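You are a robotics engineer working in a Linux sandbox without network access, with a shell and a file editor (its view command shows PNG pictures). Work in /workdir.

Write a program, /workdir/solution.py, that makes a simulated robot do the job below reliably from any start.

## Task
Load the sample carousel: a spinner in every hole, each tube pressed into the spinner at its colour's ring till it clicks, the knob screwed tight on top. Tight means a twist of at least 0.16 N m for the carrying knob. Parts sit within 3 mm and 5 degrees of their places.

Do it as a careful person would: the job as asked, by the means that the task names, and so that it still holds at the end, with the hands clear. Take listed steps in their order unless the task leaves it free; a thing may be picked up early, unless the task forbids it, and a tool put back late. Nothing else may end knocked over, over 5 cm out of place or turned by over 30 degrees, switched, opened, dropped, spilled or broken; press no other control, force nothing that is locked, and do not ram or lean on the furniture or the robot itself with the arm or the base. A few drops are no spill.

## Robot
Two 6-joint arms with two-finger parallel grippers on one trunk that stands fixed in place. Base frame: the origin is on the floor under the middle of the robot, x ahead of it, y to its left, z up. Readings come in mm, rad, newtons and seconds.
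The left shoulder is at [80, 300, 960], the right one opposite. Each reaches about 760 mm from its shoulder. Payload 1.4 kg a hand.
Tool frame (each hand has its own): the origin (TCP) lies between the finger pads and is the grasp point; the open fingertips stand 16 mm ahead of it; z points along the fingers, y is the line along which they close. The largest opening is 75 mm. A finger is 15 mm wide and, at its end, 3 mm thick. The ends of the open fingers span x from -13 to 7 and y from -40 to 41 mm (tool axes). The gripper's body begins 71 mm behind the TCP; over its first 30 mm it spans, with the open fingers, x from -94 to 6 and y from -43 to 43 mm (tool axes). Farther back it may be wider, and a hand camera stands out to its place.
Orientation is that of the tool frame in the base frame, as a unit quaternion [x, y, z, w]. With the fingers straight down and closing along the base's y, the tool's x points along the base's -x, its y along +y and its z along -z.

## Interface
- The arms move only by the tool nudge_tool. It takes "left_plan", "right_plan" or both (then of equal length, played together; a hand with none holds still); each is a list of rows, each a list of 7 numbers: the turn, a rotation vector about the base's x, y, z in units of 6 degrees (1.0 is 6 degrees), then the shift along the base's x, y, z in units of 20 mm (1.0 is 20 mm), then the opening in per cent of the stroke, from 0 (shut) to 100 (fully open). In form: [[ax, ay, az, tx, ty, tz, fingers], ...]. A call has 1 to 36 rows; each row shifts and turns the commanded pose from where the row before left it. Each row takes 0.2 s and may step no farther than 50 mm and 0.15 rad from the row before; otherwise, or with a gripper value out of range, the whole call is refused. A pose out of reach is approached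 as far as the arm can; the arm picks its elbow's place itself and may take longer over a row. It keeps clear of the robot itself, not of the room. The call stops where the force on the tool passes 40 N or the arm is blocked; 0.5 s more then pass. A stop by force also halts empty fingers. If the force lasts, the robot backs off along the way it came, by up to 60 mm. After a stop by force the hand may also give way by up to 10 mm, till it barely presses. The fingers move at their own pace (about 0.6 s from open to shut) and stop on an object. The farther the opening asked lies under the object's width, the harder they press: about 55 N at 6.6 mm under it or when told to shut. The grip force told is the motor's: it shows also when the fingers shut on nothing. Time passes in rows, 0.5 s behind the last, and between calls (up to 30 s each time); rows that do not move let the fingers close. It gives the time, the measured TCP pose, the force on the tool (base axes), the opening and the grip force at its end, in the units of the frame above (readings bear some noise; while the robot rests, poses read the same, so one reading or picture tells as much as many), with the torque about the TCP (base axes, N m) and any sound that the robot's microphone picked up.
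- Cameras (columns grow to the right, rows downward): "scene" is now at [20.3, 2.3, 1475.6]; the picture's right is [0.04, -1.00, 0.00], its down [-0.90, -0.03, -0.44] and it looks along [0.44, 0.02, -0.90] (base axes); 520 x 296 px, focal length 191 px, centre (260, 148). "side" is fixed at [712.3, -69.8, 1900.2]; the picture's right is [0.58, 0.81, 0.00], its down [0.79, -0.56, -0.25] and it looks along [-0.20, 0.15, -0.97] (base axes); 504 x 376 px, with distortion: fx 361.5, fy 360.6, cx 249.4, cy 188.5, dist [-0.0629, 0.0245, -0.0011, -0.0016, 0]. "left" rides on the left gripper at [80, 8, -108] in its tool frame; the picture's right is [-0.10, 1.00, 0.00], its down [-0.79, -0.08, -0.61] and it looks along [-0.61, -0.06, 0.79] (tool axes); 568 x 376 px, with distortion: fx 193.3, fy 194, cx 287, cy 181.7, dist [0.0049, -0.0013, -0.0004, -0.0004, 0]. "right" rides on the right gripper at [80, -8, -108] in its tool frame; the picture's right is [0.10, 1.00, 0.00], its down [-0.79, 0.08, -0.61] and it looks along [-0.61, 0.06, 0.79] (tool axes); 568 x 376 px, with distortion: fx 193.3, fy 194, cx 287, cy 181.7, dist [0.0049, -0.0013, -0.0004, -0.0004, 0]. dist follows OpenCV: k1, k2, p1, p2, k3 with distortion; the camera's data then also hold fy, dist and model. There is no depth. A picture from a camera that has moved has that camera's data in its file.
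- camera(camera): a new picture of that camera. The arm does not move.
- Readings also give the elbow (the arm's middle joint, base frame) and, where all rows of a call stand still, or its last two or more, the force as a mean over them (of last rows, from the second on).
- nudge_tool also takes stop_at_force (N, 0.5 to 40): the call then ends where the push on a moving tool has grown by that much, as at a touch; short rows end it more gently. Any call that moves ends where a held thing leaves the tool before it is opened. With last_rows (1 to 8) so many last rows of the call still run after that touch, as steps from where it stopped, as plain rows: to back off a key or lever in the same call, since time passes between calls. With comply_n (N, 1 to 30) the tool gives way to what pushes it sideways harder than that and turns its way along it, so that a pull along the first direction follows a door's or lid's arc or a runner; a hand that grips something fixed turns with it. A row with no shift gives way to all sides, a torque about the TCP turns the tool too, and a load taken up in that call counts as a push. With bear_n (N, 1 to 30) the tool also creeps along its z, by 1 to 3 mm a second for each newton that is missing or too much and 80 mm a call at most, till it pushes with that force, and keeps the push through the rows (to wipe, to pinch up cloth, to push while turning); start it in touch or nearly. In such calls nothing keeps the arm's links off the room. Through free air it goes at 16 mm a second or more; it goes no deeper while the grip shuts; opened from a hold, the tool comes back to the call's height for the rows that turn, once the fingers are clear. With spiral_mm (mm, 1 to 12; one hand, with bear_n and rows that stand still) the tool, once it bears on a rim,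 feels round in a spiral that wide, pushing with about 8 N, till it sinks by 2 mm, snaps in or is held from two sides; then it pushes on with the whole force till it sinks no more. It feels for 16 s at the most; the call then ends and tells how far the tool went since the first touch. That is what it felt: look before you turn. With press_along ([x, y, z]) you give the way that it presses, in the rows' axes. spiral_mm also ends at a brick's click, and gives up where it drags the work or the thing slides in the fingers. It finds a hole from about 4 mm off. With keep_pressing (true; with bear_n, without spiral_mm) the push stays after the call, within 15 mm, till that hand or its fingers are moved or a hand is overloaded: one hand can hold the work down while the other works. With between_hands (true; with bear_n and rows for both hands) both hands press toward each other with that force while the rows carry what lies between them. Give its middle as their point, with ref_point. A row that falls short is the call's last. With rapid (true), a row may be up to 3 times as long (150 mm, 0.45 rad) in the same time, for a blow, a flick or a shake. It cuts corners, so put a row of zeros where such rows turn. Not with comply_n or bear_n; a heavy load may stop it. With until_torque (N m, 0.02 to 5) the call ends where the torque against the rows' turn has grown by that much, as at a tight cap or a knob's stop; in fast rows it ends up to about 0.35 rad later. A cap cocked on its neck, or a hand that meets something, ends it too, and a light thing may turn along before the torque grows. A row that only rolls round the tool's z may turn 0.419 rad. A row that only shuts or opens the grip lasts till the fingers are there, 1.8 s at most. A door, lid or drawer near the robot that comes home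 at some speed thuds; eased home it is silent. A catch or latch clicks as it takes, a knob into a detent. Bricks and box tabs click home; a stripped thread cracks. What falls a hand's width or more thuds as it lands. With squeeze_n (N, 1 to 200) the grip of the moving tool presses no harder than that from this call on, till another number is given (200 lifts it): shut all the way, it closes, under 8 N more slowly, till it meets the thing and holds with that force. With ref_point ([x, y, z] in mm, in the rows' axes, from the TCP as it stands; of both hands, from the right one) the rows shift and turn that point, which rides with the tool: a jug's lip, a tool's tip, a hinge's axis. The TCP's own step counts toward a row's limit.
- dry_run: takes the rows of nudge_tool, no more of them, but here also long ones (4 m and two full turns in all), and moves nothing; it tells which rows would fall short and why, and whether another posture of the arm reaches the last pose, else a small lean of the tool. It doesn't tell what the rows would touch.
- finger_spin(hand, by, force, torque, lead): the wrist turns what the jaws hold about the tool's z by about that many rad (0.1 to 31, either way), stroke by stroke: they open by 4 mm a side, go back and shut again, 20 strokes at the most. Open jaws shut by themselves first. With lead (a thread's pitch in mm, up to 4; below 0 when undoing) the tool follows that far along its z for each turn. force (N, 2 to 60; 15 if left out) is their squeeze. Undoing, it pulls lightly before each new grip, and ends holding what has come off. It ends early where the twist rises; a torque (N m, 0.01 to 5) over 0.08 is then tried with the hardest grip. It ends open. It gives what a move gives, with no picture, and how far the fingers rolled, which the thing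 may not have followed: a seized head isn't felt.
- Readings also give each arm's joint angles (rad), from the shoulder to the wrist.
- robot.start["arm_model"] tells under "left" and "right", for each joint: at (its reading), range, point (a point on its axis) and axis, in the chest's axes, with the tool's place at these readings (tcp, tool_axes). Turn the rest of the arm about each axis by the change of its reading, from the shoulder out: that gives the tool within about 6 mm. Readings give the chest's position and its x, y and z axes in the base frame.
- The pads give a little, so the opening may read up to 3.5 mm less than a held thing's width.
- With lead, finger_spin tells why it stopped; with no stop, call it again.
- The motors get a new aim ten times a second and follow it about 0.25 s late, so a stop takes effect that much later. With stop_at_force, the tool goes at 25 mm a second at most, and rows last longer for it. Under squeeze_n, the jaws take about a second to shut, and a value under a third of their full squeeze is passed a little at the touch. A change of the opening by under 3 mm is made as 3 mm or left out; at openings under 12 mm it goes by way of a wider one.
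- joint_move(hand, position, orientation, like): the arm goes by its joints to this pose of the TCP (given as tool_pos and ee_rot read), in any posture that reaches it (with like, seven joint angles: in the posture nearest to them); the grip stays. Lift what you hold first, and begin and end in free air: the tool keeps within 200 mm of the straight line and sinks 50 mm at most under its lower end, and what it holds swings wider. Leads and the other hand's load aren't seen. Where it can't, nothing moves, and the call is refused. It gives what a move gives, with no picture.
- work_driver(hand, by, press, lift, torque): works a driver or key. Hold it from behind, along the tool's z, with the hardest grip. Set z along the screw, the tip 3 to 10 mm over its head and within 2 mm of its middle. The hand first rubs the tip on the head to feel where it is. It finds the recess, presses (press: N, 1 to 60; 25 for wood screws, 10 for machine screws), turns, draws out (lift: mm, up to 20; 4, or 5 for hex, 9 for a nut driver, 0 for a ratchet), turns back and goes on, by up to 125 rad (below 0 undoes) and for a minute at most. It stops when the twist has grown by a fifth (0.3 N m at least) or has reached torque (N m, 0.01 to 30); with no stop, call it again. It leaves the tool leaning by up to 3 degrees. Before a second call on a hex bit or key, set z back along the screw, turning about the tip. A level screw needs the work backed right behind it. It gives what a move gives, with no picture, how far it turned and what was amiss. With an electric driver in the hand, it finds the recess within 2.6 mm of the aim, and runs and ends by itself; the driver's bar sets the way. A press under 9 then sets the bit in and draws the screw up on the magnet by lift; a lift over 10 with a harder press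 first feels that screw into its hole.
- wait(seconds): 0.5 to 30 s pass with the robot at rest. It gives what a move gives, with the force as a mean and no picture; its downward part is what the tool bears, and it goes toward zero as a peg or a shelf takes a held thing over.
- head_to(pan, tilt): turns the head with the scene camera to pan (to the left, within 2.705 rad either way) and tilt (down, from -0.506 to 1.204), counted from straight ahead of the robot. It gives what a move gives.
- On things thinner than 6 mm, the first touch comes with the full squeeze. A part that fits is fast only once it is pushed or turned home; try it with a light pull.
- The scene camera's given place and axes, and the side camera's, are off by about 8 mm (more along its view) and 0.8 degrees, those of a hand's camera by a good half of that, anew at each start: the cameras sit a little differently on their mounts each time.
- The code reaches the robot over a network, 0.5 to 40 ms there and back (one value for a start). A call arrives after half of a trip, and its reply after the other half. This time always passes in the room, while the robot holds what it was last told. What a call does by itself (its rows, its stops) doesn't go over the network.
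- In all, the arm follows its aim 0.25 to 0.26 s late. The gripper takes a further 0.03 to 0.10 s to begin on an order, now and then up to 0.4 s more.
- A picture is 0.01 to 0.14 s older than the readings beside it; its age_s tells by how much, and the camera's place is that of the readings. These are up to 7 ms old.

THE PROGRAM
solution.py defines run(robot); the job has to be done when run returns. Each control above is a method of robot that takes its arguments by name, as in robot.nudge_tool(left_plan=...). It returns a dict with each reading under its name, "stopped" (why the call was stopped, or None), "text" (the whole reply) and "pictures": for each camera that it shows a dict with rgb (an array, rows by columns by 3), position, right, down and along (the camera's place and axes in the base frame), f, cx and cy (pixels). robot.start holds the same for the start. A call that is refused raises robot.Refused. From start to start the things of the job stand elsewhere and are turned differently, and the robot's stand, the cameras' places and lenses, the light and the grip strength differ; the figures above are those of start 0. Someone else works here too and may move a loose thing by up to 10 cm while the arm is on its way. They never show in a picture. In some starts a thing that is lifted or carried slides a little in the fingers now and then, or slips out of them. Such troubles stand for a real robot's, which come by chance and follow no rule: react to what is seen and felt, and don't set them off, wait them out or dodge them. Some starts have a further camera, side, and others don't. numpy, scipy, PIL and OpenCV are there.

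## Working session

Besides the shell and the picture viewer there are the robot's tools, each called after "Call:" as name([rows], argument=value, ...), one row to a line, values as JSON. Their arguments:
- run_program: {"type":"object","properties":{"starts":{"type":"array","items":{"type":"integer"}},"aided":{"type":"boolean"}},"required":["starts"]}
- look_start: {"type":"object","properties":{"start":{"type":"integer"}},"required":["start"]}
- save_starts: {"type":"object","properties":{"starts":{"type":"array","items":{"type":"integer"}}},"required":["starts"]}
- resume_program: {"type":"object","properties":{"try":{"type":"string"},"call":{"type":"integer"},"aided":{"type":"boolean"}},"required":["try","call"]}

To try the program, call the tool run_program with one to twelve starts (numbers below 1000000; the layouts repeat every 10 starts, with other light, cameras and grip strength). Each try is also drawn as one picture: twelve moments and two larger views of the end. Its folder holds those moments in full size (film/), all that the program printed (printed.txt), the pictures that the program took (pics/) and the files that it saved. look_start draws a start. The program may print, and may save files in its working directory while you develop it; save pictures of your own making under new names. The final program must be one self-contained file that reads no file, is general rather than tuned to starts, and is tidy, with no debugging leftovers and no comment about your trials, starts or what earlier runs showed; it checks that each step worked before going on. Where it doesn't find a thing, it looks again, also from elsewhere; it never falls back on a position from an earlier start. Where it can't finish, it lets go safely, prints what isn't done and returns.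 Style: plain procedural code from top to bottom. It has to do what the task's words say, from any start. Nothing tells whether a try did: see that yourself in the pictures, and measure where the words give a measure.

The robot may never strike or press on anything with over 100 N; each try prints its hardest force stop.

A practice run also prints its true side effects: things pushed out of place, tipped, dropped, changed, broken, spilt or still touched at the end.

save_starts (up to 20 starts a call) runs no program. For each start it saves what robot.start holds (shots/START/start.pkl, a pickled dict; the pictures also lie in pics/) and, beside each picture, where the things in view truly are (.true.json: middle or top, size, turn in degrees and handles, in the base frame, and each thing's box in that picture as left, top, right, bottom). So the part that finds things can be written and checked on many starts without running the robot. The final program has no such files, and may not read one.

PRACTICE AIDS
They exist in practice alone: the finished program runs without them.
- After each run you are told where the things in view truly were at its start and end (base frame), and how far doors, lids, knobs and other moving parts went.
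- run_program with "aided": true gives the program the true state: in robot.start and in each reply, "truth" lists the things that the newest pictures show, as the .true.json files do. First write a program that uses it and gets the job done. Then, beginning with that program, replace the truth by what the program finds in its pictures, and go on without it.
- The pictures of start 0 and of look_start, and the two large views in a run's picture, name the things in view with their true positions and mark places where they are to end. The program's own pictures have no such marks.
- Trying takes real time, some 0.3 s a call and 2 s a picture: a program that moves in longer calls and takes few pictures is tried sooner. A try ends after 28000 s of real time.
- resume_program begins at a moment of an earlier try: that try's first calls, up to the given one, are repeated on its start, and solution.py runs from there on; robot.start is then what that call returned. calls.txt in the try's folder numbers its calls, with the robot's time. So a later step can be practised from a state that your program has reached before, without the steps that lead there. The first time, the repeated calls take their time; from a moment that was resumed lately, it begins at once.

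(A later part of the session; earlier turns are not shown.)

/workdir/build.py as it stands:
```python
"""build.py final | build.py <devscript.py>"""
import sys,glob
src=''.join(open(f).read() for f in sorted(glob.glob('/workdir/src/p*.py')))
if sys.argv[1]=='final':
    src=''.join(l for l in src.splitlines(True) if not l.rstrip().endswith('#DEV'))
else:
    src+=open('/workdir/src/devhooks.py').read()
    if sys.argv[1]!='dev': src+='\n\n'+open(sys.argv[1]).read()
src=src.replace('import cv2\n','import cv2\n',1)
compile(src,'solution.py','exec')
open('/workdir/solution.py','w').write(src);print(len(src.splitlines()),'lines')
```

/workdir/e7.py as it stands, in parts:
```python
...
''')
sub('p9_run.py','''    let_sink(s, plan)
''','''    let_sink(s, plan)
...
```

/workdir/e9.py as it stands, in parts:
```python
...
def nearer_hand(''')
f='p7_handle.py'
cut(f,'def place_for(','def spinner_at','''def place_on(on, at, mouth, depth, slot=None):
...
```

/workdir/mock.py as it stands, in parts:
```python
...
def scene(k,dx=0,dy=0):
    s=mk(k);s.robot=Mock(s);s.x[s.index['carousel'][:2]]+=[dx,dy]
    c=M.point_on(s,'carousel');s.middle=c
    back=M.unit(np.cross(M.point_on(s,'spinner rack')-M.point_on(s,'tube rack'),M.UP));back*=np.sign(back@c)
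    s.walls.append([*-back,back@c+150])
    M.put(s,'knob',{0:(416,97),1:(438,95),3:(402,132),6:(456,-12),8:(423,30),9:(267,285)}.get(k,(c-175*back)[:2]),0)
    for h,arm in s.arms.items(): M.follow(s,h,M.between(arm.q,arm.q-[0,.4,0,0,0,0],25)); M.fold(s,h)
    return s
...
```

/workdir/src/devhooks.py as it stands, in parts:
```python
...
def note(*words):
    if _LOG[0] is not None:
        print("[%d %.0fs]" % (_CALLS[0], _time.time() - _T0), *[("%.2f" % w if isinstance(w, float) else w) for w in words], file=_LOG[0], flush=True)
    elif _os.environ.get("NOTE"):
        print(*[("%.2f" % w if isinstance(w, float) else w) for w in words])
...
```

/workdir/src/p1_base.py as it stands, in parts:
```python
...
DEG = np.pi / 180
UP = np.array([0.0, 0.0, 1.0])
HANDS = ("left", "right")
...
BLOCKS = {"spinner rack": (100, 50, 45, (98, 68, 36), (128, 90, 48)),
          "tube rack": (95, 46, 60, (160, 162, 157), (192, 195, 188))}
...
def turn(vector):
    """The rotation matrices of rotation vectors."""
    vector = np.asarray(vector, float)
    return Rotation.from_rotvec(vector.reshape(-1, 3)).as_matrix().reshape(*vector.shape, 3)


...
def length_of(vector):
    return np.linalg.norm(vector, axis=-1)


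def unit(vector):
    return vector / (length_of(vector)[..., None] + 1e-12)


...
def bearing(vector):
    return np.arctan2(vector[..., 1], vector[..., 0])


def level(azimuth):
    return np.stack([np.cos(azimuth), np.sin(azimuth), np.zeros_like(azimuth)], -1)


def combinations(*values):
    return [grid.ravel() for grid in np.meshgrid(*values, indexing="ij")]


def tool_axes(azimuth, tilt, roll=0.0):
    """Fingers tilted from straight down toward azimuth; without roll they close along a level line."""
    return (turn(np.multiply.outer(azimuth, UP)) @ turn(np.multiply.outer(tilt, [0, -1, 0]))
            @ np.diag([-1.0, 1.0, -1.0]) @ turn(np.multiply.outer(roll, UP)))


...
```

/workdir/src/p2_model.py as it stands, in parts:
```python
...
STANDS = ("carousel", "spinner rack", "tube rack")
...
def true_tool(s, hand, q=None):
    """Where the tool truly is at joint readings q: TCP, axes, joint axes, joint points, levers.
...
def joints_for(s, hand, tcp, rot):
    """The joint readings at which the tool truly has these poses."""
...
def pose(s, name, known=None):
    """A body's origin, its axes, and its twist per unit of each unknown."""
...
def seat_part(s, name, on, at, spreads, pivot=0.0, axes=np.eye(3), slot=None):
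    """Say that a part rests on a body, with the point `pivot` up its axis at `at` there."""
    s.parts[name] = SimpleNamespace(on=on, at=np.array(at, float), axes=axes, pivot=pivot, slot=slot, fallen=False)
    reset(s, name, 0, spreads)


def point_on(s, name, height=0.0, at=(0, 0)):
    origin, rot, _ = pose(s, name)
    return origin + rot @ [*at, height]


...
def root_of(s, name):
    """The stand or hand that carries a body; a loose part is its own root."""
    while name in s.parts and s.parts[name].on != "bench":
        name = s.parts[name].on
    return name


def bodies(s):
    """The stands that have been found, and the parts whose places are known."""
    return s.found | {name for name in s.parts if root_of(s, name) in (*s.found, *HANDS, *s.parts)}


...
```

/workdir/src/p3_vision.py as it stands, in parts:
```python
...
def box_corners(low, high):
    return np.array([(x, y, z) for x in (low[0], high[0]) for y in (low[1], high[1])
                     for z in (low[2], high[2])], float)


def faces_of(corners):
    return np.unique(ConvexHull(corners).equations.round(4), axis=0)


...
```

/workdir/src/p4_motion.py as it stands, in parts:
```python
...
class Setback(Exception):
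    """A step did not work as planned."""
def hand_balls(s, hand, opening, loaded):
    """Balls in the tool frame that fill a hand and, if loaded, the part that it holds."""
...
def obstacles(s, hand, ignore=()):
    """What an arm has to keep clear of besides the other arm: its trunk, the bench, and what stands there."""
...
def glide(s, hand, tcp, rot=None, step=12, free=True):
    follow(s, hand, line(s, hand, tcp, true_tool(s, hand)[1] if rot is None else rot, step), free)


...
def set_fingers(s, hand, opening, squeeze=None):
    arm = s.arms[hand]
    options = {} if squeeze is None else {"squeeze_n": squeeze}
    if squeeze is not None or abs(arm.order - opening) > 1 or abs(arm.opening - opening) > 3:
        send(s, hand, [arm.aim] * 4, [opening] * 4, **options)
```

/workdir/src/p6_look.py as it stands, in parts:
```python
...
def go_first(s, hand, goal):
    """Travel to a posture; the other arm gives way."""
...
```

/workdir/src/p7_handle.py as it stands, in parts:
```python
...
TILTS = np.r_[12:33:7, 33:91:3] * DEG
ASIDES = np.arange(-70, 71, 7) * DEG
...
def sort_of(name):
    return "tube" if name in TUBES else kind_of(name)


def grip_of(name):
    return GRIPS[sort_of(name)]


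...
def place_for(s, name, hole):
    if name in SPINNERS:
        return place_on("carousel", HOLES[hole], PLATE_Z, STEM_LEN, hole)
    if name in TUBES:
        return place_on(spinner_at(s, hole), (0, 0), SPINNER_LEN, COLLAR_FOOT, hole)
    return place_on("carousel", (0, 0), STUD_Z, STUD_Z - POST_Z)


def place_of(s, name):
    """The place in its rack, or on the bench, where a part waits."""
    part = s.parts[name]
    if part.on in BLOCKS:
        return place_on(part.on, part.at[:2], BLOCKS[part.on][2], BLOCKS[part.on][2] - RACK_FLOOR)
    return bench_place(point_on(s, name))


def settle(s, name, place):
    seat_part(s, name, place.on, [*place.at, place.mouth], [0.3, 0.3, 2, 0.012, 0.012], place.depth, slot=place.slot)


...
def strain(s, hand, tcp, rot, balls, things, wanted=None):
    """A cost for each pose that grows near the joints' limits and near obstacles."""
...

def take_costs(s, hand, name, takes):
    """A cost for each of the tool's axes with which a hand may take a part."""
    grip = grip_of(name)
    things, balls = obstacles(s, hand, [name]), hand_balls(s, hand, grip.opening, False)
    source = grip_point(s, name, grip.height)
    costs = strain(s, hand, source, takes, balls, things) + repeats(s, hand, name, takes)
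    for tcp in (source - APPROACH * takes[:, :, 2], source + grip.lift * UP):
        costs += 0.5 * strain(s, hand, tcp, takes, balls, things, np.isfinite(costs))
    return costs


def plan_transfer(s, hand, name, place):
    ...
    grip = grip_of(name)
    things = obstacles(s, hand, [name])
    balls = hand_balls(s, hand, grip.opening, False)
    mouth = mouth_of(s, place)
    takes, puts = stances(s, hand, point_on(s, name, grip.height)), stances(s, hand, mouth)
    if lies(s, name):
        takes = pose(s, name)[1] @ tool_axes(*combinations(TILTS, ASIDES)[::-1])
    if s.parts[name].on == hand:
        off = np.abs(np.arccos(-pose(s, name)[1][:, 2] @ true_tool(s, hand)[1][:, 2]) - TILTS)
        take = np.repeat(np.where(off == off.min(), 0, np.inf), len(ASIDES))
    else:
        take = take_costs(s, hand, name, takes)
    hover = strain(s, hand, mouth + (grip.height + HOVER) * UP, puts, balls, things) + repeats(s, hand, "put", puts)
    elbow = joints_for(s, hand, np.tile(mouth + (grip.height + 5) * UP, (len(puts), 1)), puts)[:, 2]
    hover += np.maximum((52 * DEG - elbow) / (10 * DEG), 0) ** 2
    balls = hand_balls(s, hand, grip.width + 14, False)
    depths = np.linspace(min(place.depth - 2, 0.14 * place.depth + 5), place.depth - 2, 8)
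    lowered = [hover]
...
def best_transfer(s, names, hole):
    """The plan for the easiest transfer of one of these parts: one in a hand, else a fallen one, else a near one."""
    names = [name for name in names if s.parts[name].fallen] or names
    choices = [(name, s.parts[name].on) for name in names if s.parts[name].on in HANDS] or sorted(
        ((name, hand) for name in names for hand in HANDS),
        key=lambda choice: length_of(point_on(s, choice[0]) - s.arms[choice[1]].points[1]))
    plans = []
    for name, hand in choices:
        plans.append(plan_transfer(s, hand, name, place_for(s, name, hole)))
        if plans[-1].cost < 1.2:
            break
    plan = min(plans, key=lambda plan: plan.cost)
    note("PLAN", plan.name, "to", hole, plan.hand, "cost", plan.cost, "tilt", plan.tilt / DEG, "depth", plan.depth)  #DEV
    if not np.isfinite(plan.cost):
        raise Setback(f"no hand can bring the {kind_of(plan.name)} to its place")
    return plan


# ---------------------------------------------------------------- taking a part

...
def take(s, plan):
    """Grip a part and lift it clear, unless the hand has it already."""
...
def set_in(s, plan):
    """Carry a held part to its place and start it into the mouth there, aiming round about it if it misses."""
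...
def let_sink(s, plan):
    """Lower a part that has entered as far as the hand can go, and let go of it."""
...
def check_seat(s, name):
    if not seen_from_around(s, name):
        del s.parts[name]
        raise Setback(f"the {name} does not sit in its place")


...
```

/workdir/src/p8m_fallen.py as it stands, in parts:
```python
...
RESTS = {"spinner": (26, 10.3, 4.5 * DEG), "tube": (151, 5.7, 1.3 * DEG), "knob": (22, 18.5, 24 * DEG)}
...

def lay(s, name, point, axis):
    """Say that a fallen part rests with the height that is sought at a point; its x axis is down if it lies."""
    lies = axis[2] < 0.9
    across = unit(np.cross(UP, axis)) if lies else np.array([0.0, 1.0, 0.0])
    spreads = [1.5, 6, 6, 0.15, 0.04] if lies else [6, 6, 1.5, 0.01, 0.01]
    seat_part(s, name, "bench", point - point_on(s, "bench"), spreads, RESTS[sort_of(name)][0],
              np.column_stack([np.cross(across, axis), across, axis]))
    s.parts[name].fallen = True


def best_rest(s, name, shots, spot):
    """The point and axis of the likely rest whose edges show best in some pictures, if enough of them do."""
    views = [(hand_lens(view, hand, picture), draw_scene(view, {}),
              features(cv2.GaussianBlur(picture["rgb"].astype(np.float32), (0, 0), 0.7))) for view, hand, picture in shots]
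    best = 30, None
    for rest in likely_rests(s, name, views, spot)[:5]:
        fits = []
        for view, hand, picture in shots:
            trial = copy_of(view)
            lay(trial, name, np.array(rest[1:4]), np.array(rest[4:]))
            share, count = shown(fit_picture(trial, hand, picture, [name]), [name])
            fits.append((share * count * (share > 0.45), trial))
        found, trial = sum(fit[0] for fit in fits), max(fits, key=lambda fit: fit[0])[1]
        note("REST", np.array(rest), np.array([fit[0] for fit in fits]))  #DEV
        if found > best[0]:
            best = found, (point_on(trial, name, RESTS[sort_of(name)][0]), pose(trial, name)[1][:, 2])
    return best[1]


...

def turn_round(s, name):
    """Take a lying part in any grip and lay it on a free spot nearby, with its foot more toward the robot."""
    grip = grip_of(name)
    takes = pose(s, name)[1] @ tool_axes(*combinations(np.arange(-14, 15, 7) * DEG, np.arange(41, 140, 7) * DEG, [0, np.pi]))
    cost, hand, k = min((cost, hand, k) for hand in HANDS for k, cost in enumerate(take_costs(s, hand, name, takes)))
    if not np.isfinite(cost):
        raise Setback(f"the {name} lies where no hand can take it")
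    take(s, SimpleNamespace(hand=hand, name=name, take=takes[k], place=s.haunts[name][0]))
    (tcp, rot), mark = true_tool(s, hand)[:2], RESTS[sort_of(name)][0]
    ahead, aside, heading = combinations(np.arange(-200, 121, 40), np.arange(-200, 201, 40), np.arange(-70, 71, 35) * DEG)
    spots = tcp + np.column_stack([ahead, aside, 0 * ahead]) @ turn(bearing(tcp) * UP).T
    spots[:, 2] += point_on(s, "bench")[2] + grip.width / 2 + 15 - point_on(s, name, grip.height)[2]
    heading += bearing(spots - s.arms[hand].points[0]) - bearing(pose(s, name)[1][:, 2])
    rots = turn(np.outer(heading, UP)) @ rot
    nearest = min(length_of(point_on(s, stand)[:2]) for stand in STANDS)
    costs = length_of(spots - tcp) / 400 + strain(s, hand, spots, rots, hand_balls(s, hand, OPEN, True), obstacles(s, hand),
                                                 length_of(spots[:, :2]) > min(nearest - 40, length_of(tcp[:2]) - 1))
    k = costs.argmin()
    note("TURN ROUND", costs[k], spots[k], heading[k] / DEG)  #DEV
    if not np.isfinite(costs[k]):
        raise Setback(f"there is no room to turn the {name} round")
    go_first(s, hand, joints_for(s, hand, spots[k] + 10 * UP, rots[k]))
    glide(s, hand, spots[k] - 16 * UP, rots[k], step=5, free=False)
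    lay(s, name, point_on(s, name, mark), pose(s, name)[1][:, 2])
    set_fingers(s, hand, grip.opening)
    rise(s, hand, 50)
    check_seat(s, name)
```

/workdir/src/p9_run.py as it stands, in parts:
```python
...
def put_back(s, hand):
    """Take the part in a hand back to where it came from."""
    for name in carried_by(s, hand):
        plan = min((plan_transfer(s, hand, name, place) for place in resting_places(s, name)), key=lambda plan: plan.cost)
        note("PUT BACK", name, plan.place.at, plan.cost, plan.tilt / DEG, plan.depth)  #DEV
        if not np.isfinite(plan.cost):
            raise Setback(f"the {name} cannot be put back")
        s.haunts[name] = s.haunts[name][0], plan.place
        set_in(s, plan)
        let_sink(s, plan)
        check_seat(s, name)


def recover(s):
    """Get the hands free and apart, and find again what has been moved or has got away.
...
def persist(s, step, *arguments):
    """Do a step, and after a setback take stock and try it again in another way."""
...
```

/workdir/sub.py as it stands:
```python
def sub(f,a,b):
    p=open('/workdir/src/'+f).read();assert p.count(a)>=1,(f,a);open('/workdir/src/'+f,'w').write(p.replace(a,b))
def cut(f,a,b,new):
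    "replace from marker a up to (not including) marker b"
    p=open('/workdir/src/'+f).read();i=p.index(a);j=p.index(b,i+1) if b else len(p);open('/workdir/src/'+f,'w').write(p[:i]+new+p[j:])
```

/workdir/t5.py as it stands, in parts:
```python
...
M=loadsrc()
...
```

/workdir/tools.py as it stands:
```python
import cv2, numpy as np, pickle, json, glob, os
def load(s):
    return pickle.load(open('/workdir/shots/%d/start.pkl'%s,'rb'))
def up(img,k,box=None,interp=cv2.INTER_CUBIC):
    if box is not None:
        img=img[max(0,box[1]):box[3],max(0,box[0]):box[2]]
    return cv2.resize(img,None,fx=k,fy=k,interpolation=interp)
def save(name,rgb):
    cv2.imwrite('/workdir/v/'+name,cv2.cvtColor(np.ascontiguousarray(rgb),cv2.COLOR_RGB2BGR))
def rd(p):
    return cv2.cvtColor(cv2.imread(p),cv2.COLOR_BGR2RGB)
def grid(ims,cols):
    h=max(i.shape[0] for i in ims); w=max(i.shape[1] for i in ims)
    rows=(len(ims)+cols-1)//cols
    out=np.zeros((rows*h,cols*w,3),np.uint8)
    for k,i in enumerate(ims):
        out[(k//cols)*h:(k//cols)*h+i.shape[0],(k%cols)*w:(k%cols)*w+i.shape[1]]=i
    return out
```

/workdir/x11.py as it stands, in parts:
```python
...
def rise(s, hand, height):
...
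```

```bash
cd /workdir && cat > mock3.py <<'E'
from mock import *
for k,name,head in ((0,'spinner 3',170),(3,'spinner 3',20),(4,'red tube',-150),(9,'red tube',60)):
    s=scene(k);hole=0
    if name in M.TUBES: M.settle(s,'spinner 1',M.place_for(s,'spinner 1',hole))
    s.haunts[name]=M.place_for(s,name,hole),M.place_of(s,name)
    c=M.point_on(s,'carousel');R=M.turn(M.bearing(c)*M.UP);mark,low,pitch=M.RESTS[M.sort_of(name)]
    del s.parts['knob']
    M.lay(s,name,c+R@[-200,0,low],R@(M.level(np.array(head*M.DEG))*np.cos(pitch)+np.sin(pitch)*M.UP))
    print('==',k,name,head)
    try:
        M.recover(s);M.persist(s,M.load_tube if name in M.TUBES else M.load_spinner,hole);print('ok calls',s.robot.n)
    except M.Setback as e: print('FAIL',e)
E
NOTE=1 python mock3.py 2>&1 | grep "^==\|^ok\|FAIL\|PLAN\|TURN\|SETBACK\|Error\|line [0-9]\|PUT" | cut -c1-150
```

```text
== 0 spinner 3 170
PLAN spinner 3 to 0 right cost 1.87 tilt 60.00 depth 39.22
ok calls 33
== 3 spinner 3 20
TURN ROUND 0.16 [414.65  30.59 768.07] 15.13
PLAN spinner 3 to 0 right cost inf tilt 12.00 depth 12.28
SETBACK load_spinner (0,) no hand can bring the spinner to its place 
  File "sol", line 2370, in persist
  File "sol", line 2389, in load_spinner
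  File "sol", line 2381, in load
  File "sol", line 1693, in best_transfer
TURN ROUND 0.12 [414.43  30.34 768.21] -0.01
PLAN spinner 3 to 0 right cost inf tilt 12.00 depth 12.28
SETBACK load_spinner (0,) no hand can bring the spinner to its place 
  File "sol", line 2370, in persist
  File "sol", line 2389, in load_spinner
  File "sol", line 2381, in load
  File "sol", line 1693, in best_transfer
TURN ROUND 0.18 [414.21  30.2  768.14] -45.32
PLAN spinner 3 to 0 left cost inf tilt 12.00 depth 12.28
SETBACK load_spinner (0,) no hand can bring the spinner to its place 
  File "sol", line 2370, in persist
  File "sol", line 2389, in load_spinner
  File "sol", line 2381, in load
  File "sol", line 1693, in best_transfer
TURN ROUND 0.18 [414.14  30.09 768.23] -0.01
PLAN spinner 3 to 0 left cost inf tilt 12.00 depth 12.28
SETBACK load_spinner (0,) no hand can bring the spinner to its place 
  File "sol", line 2370, in persist
  File "sol", line 2389, in load_spinner
  File "sol", line 2381, in load
  File "sol", line 1693, in best_transfer
TURN ROUND 0.12 [414.14  30.09 768.18] 45.33
PLAN spinner 3 to 0 right cost inf tilt 12.00 depth 12.28
SETBACK load_spinner (0,) no hand can bring the spinner to its place 
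  File "sol", line 2370, in persist
  File "sol", line 2389, in load_spinner
  File "sol", line 2381, in load
  File "sol", line 1693, in best_transfer
TURN ROUND 0.20 [413.89  29.9  768.14] -10.38
PLAN spinner 3 to 0 right cost inf tilt 12.00 depth 12.28
SETBACK load_spinner (0,) no hand can bring the spinner to its place 
  File "sol", line 2370, in persist
  File "sol", line 2389, in load_spinner
  File "sol", line 2381, in load
  File "sol", line 1693, in best_transfer
TURN ROUND 0.15 [413.91  30.   768.28] -24.60
PLAN spinner 3 to 0 left cost inf tilt 12.00 depth 12.28
SETBACK load_spinner (0,) no hand can bring the spinner to its place 
  File "sol", line 2370, in persist
  File "sol", line 2389, in load_spinner
  File "sol", line 2381, in load
  File "sol", line 1693, in best_transfer
TURN ROUND 0.15 [413.6   29.93 768.15] 0.01
PLAN spinner 3 to 0 left cost inf tilt 12.00 depth 12.28
SETBACK load_spinner (0,) no hand can bring the spinner to its place 
  File "sol", line 2370, in persist
  File "sol", line 2389, in load_spinner
  File "sol", line 2381, in load
  File "sol", line 1693, in best_transfer
FAIL no hand can bring the spinner to its place
== 4 red tube -150
PLAN red tube to 0 left cost 1.54 tilt 54.00 depth 123.55
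ok calls 36
== 9 red tube 60
TURN ROUND 0.21 [291.53 284.67 767.94] -41.57
PLAN red tube to 0 left cost inf tilt 12.00 depth 24.88
SETBACK load_tube (0,) no hand can bring the red tube to its place 
  File "sol", line 2370, in persist
  File "sol", line 2396, in load_tube
  File "sol", line 2381, in load
  File "sol", line 1693, in best_transfer
TURN ROUND 0.16 [291.51 284.92 768.14] 0.00
PLAN red tube to 0 left cost inf tilt 12.00 depth 24.88
SETBACK load_tube (0,) no hand can bring the red tube to its place 
  File "sol", line 2370, in persist
  File "sol", line 2396, in load_tube
  File "sol", line 2381, in load
  File "sol", line 1693, in best_transfer
TURN ROUND 0.25 [291.22 285.06 768.07] -2.07
PLAN red tube to 0 left cost inf tilt 12.00 depth 24.88
SETBACK load_tube (0,) no hand can bring the red tube to its place 
  File "sol", line 2370, in persist
  File "sol", line 2396, in load_tube
  File "sol", line 2381, in load
  File "sol", line 1693, in best_transfer
TURN ROUND 0.24 [318.86 256.64 768.06] -110.82
SETBACK load_tube (0,) no free way for the left arm 
  File "sol", line 2369, in persist
  File "sol", line 2357, in recover
  File "sol", line 2267, in turn_round
  File "sol", line 1412, in go_first
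  File "sol", line 1090, in travel
PLAN red tube to 0 left cost 3.73 tilt 90.00 depth 24.88
SETBACK load_tube (0,) no free way for the left arm 
  File "sol", line 2370, in persist
  File "sol", line 2396, in load_tube
  File "sol", line 2383, in load
  File "sol", line 1913, in set_in
  File "sol", line 1412, in go_first
  File "sol", line 1090, in travel
PLAN red tube to 0 left cost 4.02 tilt 90.00 depth 41.33
SETBACK load_tube (0,) no free way for the left arm 
  File "sol", line 2370, in persist
  File "sol", line 2396, in load_tube
  File "sol", line 2383, in load
  File "sol", line 1913, in set_in
  File "sol", line 1412, in go_first
  File "sol", line 1090, in travel
PLAN red tube to 0 left cost 4.02 tilt 90.00 depth 41.33
SETBACK load_tube (0,) no free way for the left arm 
  File "sol", line 2370, in persist
  File "sol", line 2396, in load_tube
  File "sol", line 2383, in load
  File "sol", line 1913, in set_in
  File "sol", line 1412, in go_first
  File "sol", line 1090, in travel
PLAN red tube to 0 left cost 4.34 tilt 90.00 depth 24.88
SETBACK load_tube (0,) no free way for the left arm 
  File "sol", line 2370, in persist
  File "sol", line 2396, in load_tube
  File "sol", line 2383, in load
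  File "sol", line 1913, in set_in
  File "sol", line 1412, in go_first
  File "sol", line 1090, in travel
FAIL no free way for the left arm
```

```bash
cd /workdir && cat > ed.py <<'E'
from sub import *
cut('p8m_fallen.py','def turn_round(s, name):',None,'''def free_spot(s, hand, name):
    """The tool's pose that lays a held part on the bench nearby, where a hand can take it in the usual grip."""
    grip, (tcp, rot), axes = grip_of(name), true_tool(s, hand)[:2], pose(s, name)[1]
    x, y, yaw = combinations(*[np.arange(-240, 241, 40)] * 2, np.arange(-180, 180, 20) * DEG)
    held, turns = point_on(s, name, grip.height), turn(np.outer(yaw, UP))
    spots = np.column_stack([held[0] + x, held[1] + y, 0 * x]) + point_on(s, "bench", 22)
    nearest = min(min(length_of(point_on(s, stand)[:2]) for stand in STANDS) - 60, length_of(held[:2]) - 1)
    tcps, things = spots + grip.width / 2 * UP + turns @ (tcp - held), obstacles(s, hand)
    costs = np.hypot(x, y) / 400 + strain(s, hand, tcps, turns @ rot, hand_balls(s, hand, grip.opening, True), things,
                                          length_of(spots[:, :2]) > nearest)
    usual = lying_axes(axes[:, 2]) @ tool_axes(np.zeros(2), np.array([63, 84]) * DEG)
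    costs += np.min([sum(strain(s, taker, spots, turns @ again, hand_balls(s, taker, grip.opening, False),
                                obstacles(s, taker), np.isfinite(costs)) for again in usual) for taker in HANDS], 0)
    k = costs.argmin()
    note("TURN ROUND", costs[k], spots[k], yaw[k] / DEG)  #DEV
    if not np.isfinite(costs[k]):
        raise Setback(f"there is no room to turn the {name} round")
    return tcps[k] - 22 * UP, turns[k] @ rot


def turn_round(s, name):
    """Take a lying part in any grip and lay it down so that it can be taken in the usual one."""
    takes = pose(s, name)[1] @ tool_axes(*combinations(np.arange(-14, 15, 7) * DEG, np.arange(41, 140, 7) * DEG, [0, np.pi]))
    cost, hand, k = min((cost, hand, k) for hand in HANDS for k, cost in enumerate(take_costs(s, hand, name, takes)))
    if not np.isfinite(cost):
        raise Setback(f"the {name} lies where no hand can take it")
    take(s, SimpleNamespace(hand=hand, name=name, take=takes[k], place=s.haunts[name][0]))
    tcp, rot = free_spot(s, hand, name)
    go_first(s, hand, joints_for(s, hand, tcp + 35 * UP, rot))
    for _ in range(2):
        glide(s, hand, tcp, rot, step=5, free=False)
    lay(s, name, point_on(s, name, RESTS[sort_of(name)][0]), pose(s, name)[1][:, 2])
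    set_fingers(s, hand, grip_of(name).opening)
    rise(s, hand, 50)
    check_seat(s, name)
''')
cut('p8m_fallen.py','def lay(s, name','def best_rest','''def lying_axes(axis):
    """The axes of a part that lies along a direction, with its x axis down."""
    across = unit(np.cross(UP, axis))
    return np.column_stack([np.cross(across, axis), across, axis])


def lay(s, name, point, axis):
    """Say that a fallen part lies or stands along an axis, with the height that is sought first at a point."""
    axes, spreads = (lying_axes(axis), [1.5, 6, 6, 0.15, 0.04]) if axis[2] < 0.9 else (np.eye(3), [6, 6, 1.5, 0.01, 0.01])
    seat_part(s, name, "bench", point - point_on(s, "bench"), spreads, RESTS[sort_of(name)][0], axes)
    s.parts[name].fallen = True


''')
E
python ed.py; sed -i 's/for k,name,head in .*/for k,name,head in ((3,"spinner 3",20),(1,"spinner 3",-60),(4,"red tube",30),(9,"red tube",60),(9,"spinner 3",160),(6,"red tube",120)):/' mock3.py; NOTE=1 python mock3.py 2>&1 | grep "^==\|^ok\|FAIL\|PLAN\|TURN\|SETBACK\|Error\|PUT\|blocked" | cut -c1-150 | uniq | head -50
```

```text
== 3 spinner 3 20
TURN ROUND 2.46 [288.12 310.14 762.  ] 40.00
PLAN spinner 3 to 0 left cost 1.14 tilt 51.00 depth 39.22
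ok calls 53
== 1 spinner 3 -60
PLAN spinner 3 to 0 right cost 1.63 tilt 90.00 depth 44.61
ok calls 33
== 4 red tube 30
PLAN red tube to 0 left cost 2.61 tilt 90.00 depth 123.55
ok calls 37
== 9 red tube 60
TURN ROUND 4.46 [395.14  39.87 762.  ] -160.00
PLAN red tube to 0 left cost 3.40 tilt 81.00 depth 123.55
ok calls 60
== 9 spinner 3 160
FAIL the spinner 3 lies where no hand can take it
== 6 red tube 120
PLAN red tube to 0 right cost 1.66 tilt 87.00 depth 123.55
ok calls 36
```

```bash
cd /workdir && ls shots | tr '\n' ' '; ls shots/9 shots/9/pics | head -20; python - <<'E'
from dev import *
ims=[]
for k in (3,9):
    f=sorted(glob.glob('shots/%d/pics/*scene.png'%k))[0];ims.append(cv2.resize(rd(f),None,fx=1.2,fy=1.2))
save('a.png',np.hstack(ims))
E
```

```text
0 1 10 11 12 13 14 15 16 17 18 19 2 3 4 6 7 8 9 shots/9:
pics
start.pkl

shots/9/pics:
000_left.json
000_left.png
000_left.true.json
000_right.json
000_right.png
000_right.true.json
000_scene.json
000_scene.png
000_scene.true.json
000_side.json
000_side.png
000_side.true.json
```

View /workdir/v/a.png

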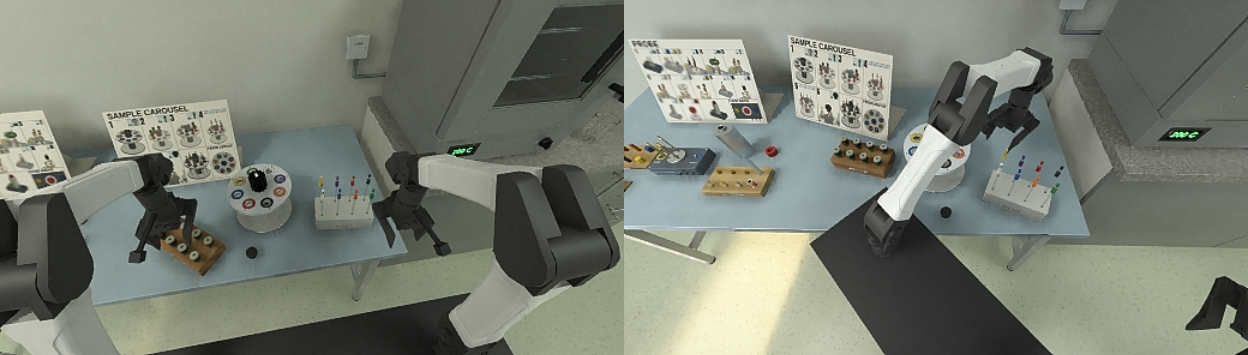

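```bash
cd /workdir && cat > ed.py <<'E'
from sub import *
cut('p8m_fallen.py','def free_spot(s, hand, name):','''    usual = lying_axes''','''def on_bench(s, points):
    """Whether points lie within the part of the bench that the things on it span."""
    marks = [point_on(s, name, 0, corner[:2]) for name, (length, width, *_) in BLOCKS.items()
             for corner in box_corners((-length, -width, 0), (length, width, 0))]
    marks += [point_on(s, name) for name in bodies(s) if root_of(s, name) == name]
    sides = faces_of(np.array(marks)[:, :2])
    return (points[:, :2] @ sides[:, :2].T + sides[:, 2] < 20).all(1)


def free_spot(s, hand, name):
    """The tool's pose that lays a held part on the bench nearby, where a hand can take it in the usual grip."""
    grip, (tcp, rot), (foot, axes, _) = grip_of(name), true_tool(s, hand)[:2], pose(s, name)
    x, y, yaw = combinations(*[np.arange(-300, 301, 25)] * 2, np.arange(-180, 180, 15) * DEG)
    held, turns = point_on(s, name, grip.height), turn(np.outer(yaw, UP))
    spots = np.column_stack([held[0] + x, held[1] + y, 0 * x]) + point_on(s, "bench", 22)
    tcps = spots + grip.width / 2 * UP + turns @ (tcp - held)
    costs = np.hypot(x, y) / 400 + strain(s, hand, tcps, turns @ rot, hand_balls(s, hand, grip.opening, True), obstacles(s, hand),
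                                          on_bench(s, spots) & on_bench(s, spots + 0.7 * turns @ (foot - held)))
''')
E
python ed.py; sed -i "s/    del s.parts\['knob'\]/    M.put(s,'knob',(M.point_on(s,'carousel')+M.turn(M.bearing(M.point_on(s,'carousel'))*M.UP)@[-175,70,0])[:2],0)/; s/R@\[-200,0,low\]/R@[-190,-30,low]/" mock3.py; time NOTE=1 python mock3.py 2>&1 | grep "^==\|^ok\|FAIL\|PLAN\|TURN\|SETBACK\|Error\|PUT\|blocked" | cut -c1-150 | uniq | head -40
```

```text
== 3 spinner 3 20
TURN ROUND inf [ 122.1  -258.16  762.  ] -180.00
FAIL there is no room to turn the spinner 3 round
== 1 spinner 3 -60
PLAN spinner 3 to 0 right cost 1.31 tilt 90.00 depth 44.61
ok calls 33
== 4 red tube 30
PLAN red tube to 0 left cost 3.90 tilt 90.00 depth 123.55
ok calls 37
== 9 red tube 60
PLAN red tube to 0 left cost 5.65 tilt 90.00 depth 24.88
ok calls 38
== 9 spinner 3 160
TURN ROUND 2.22 [304.96 223.42 762.  ] 75.00
PLAN spinner 3 to 0 left cost 1.27 tilt 51.00 depth 39.22
ok calls 52
== 6 red tube 120
PLAN red tube to 0 right cost 1.64 tilt 87.00 depth 123.55
ok calls 36
real	0m16.765s
user	0m16.628s
sys	0m0.328s
```

```bash
cd /workdir && cat > ed.py <<'E'
from sub import *
cut('p8m_fallen.py','def free_spot(s, hand, name):',None,'''def take_anyhow(s, name):
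    """Take a lying part in any grip, whether or not it could be stood up in that."""
    aside, tilt, roll = combinations(np.arange(-14, 15, 7) * DEG, np.arange(41, 140, 7) * DEG, [0, np.pi])
    takes = pose(s, name)[1] @ tool_axes(aside, tilt, roll)
    cost, hand, k = min((cost, hand, k) for hand in HANDS for k, cost in enumerate(take_costs(s, hand, name, takes)))
    if not np.isfinite(cost):
        raise Setback(f"the {name} lies where no hand can take it")
    take(s, SimpleNamespace(hand=hand, name=name, take=takes[k], place=s.haunts[name][0]))


def free_spot(s, hand, name):
    """The tool's pose that lays a held part on the bench nearby, if possible where it can be taken in the usual grip."""
    grip, tilt, (tcp, rot) = grip_of(name), tilt_in_hand(s, name), true_tool(s, hand)[:2]
    held = point_on(s, name, grip.height)
    x, y, yaw = combinations(*[np.arange(-300, 301, 25)] * 2, np.arange(-180, 180, 15) * DEG)
    spots = np.column_stack([held[0] + x, held[1] + y, 0 * x]) + point_on(s, "bench", 22)
    axes = turn(np.outer(yaw, UP)) @ lying_axes(np.array([1.0, 0.0, 0.0]))
    rots = axes @ tool_axes(0.0, abs(tilt), np.pi * (tilt < 0))
    tcps = spots + grip.width / 2 * UP + rots @ ((tcp - held) @ rot)
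    costs = strain(s, hand, tcps, rots, hand_balls(s, hand, grip.opening, True), obstacles(s, hand),
                   on_bench(s, spots) & on_bench(s, spots - 0.7 * grip.height * axes[:, :, 2]))
    again = [strain(s, taker, spots, axes @ tool_axes(0.0, usual * DEG), hand_balls(s, taker, grip.opening, False),
                    obstacles(s, taker), np.isfinite(costs)) for taker in HANDS for usual in (57, 69, 81)]
    costs += np.minimum(np.min(again, 0), 20) + np.hypot(x, y) / 400
    k = costs.argmin()
    note("LAY DOWN", costs[k], spots[k], yaw[k] / DEG, "tilt", tilt / DEG)  #DEV
    if not np.isfinite(costs[k]):
        raise Setback(f"there is no room to lay the {name} down")
    return tcps[k] - 22 * UP, rots[k]


def lay_down(s, hand, name):
    tcp, rot = free_spot(s, hand, name)
    go_first(s, hand, joints_for(s, hand, tcp + 35 * UP, rot))
    for _ in range(2):
        glide(s, hand, tcp, rot, step=5, free=False)
    lay(s, name, point_on(s, name, RESTS[sort_of(name)][0]), pose(s, name)[1][:, 2])
    set_fingers(s, hand, grip_of(name).opening)
    rise(s, hand, 50)
''')
sub('p7_handle.py','''def take_costs(''','''def tilt_in_hand(s, name):
    """How far the fingers would be tilted if the part that they hold stood upright; below 0 with the camera on top."""
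    x, _, z = pose(s, name)[1][:, 2] @ true_tool(s, s.parts[name].on)[1]
    return np.arctan2(-x, -z)


def take_costs(''')
sub('p7_handle.py','''        off = np.abs(np.arccos(-pose(s, name)[1][:, 2] @ true_tool(s, hand)[1][:, 2]) - TILTS)
        take = np.repeat(np.where(off == off.min(), 0, np.inf), len(ASIDES))''','''        off = np.abs(tilt_in_hand(s, name) - TILTS)
        take = np.repeat(np.where(off <= min(off.min(), 12 * DEG), 0, np.inf), len(ASIDES))''')
sub('p9_run.py','''        if not np.isfinite(plan.cost):
            raise Setback(f"the {name} cannot be put back")
        s.haunts[name] = s.haunts[name][0], plan.place
        set_in(s, plan)
        let_sink(s, plan)
''','''        if np.isfinite(plan.cost):
            s.haunts[name] = s.haunts[name][0], plan.place
            set_in(s, plan)
            let_sink(s, plan)
        else:
            lay_down(s, hand, name)
''')
sub('p9_run.py','''"""Take the part in a hand back to where it came from."""''','''"""Take the part in a hand back to where it came from, or else lay it on the bench."""''')
sub('p9_run.py','turn_round(s, name)','take_anyhow(s, name)')
E
python ed.py; time NOTE=1 python mock3.py 2>&1 | grep "^==\|^ok\|FAIL\|PLAN\|LAY\|SETBACK\|Error\|PUT\|blocked" | cut -c1-150 | uniq | head -40
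```

```text
== 3 spinner 3 20
PUT BACK spinner 3 [ 25.  -26.5] inf 12.00 10.46
LAY DOWN 1.19 [372.1   41.84 762.  ] 105.00 tilt 132.00
PLAN spinner 3 to 0 right cost 1.22 tilt 90.00 depth 44.61
ok calls 48
== 1 spinner 3 -60
PLAN spinner 3 to 0 right cost 1.31 tilt 90.00 depth 44.61
ok calls 33
== 4 red tube 30
PLAN red tube to 0 left cost 3.90 tilt 90.00 depth 123.55
ok calls 37
== 9 red tube 60
PLAN red tube to 0 left cost 5.65 tilt 90.00 depth 24.88
ok calls 38
== 9 spinner 3 160
PUT BACK spinner 3 [ 25.  -26.5] inf 12.00 37.00
LAY DOWN 1.07 [304.96 223.42 762.  ] -90.00 tilt -97.01
PLAN spinner 3 to 0 left cost 1.36 tilt 54.00 depth 39.22
ok calls 52
== 6 red tube 120
PLAN red tube to 0 right cost 1.64 tilt 87.00 depth 123.55
ok calls 36
real	0m19.527s
user	0m19.365s
sys	0m0.357s
```

```bash
cd /workdir && python build.py x13.py
```

```text
2550 lines
```

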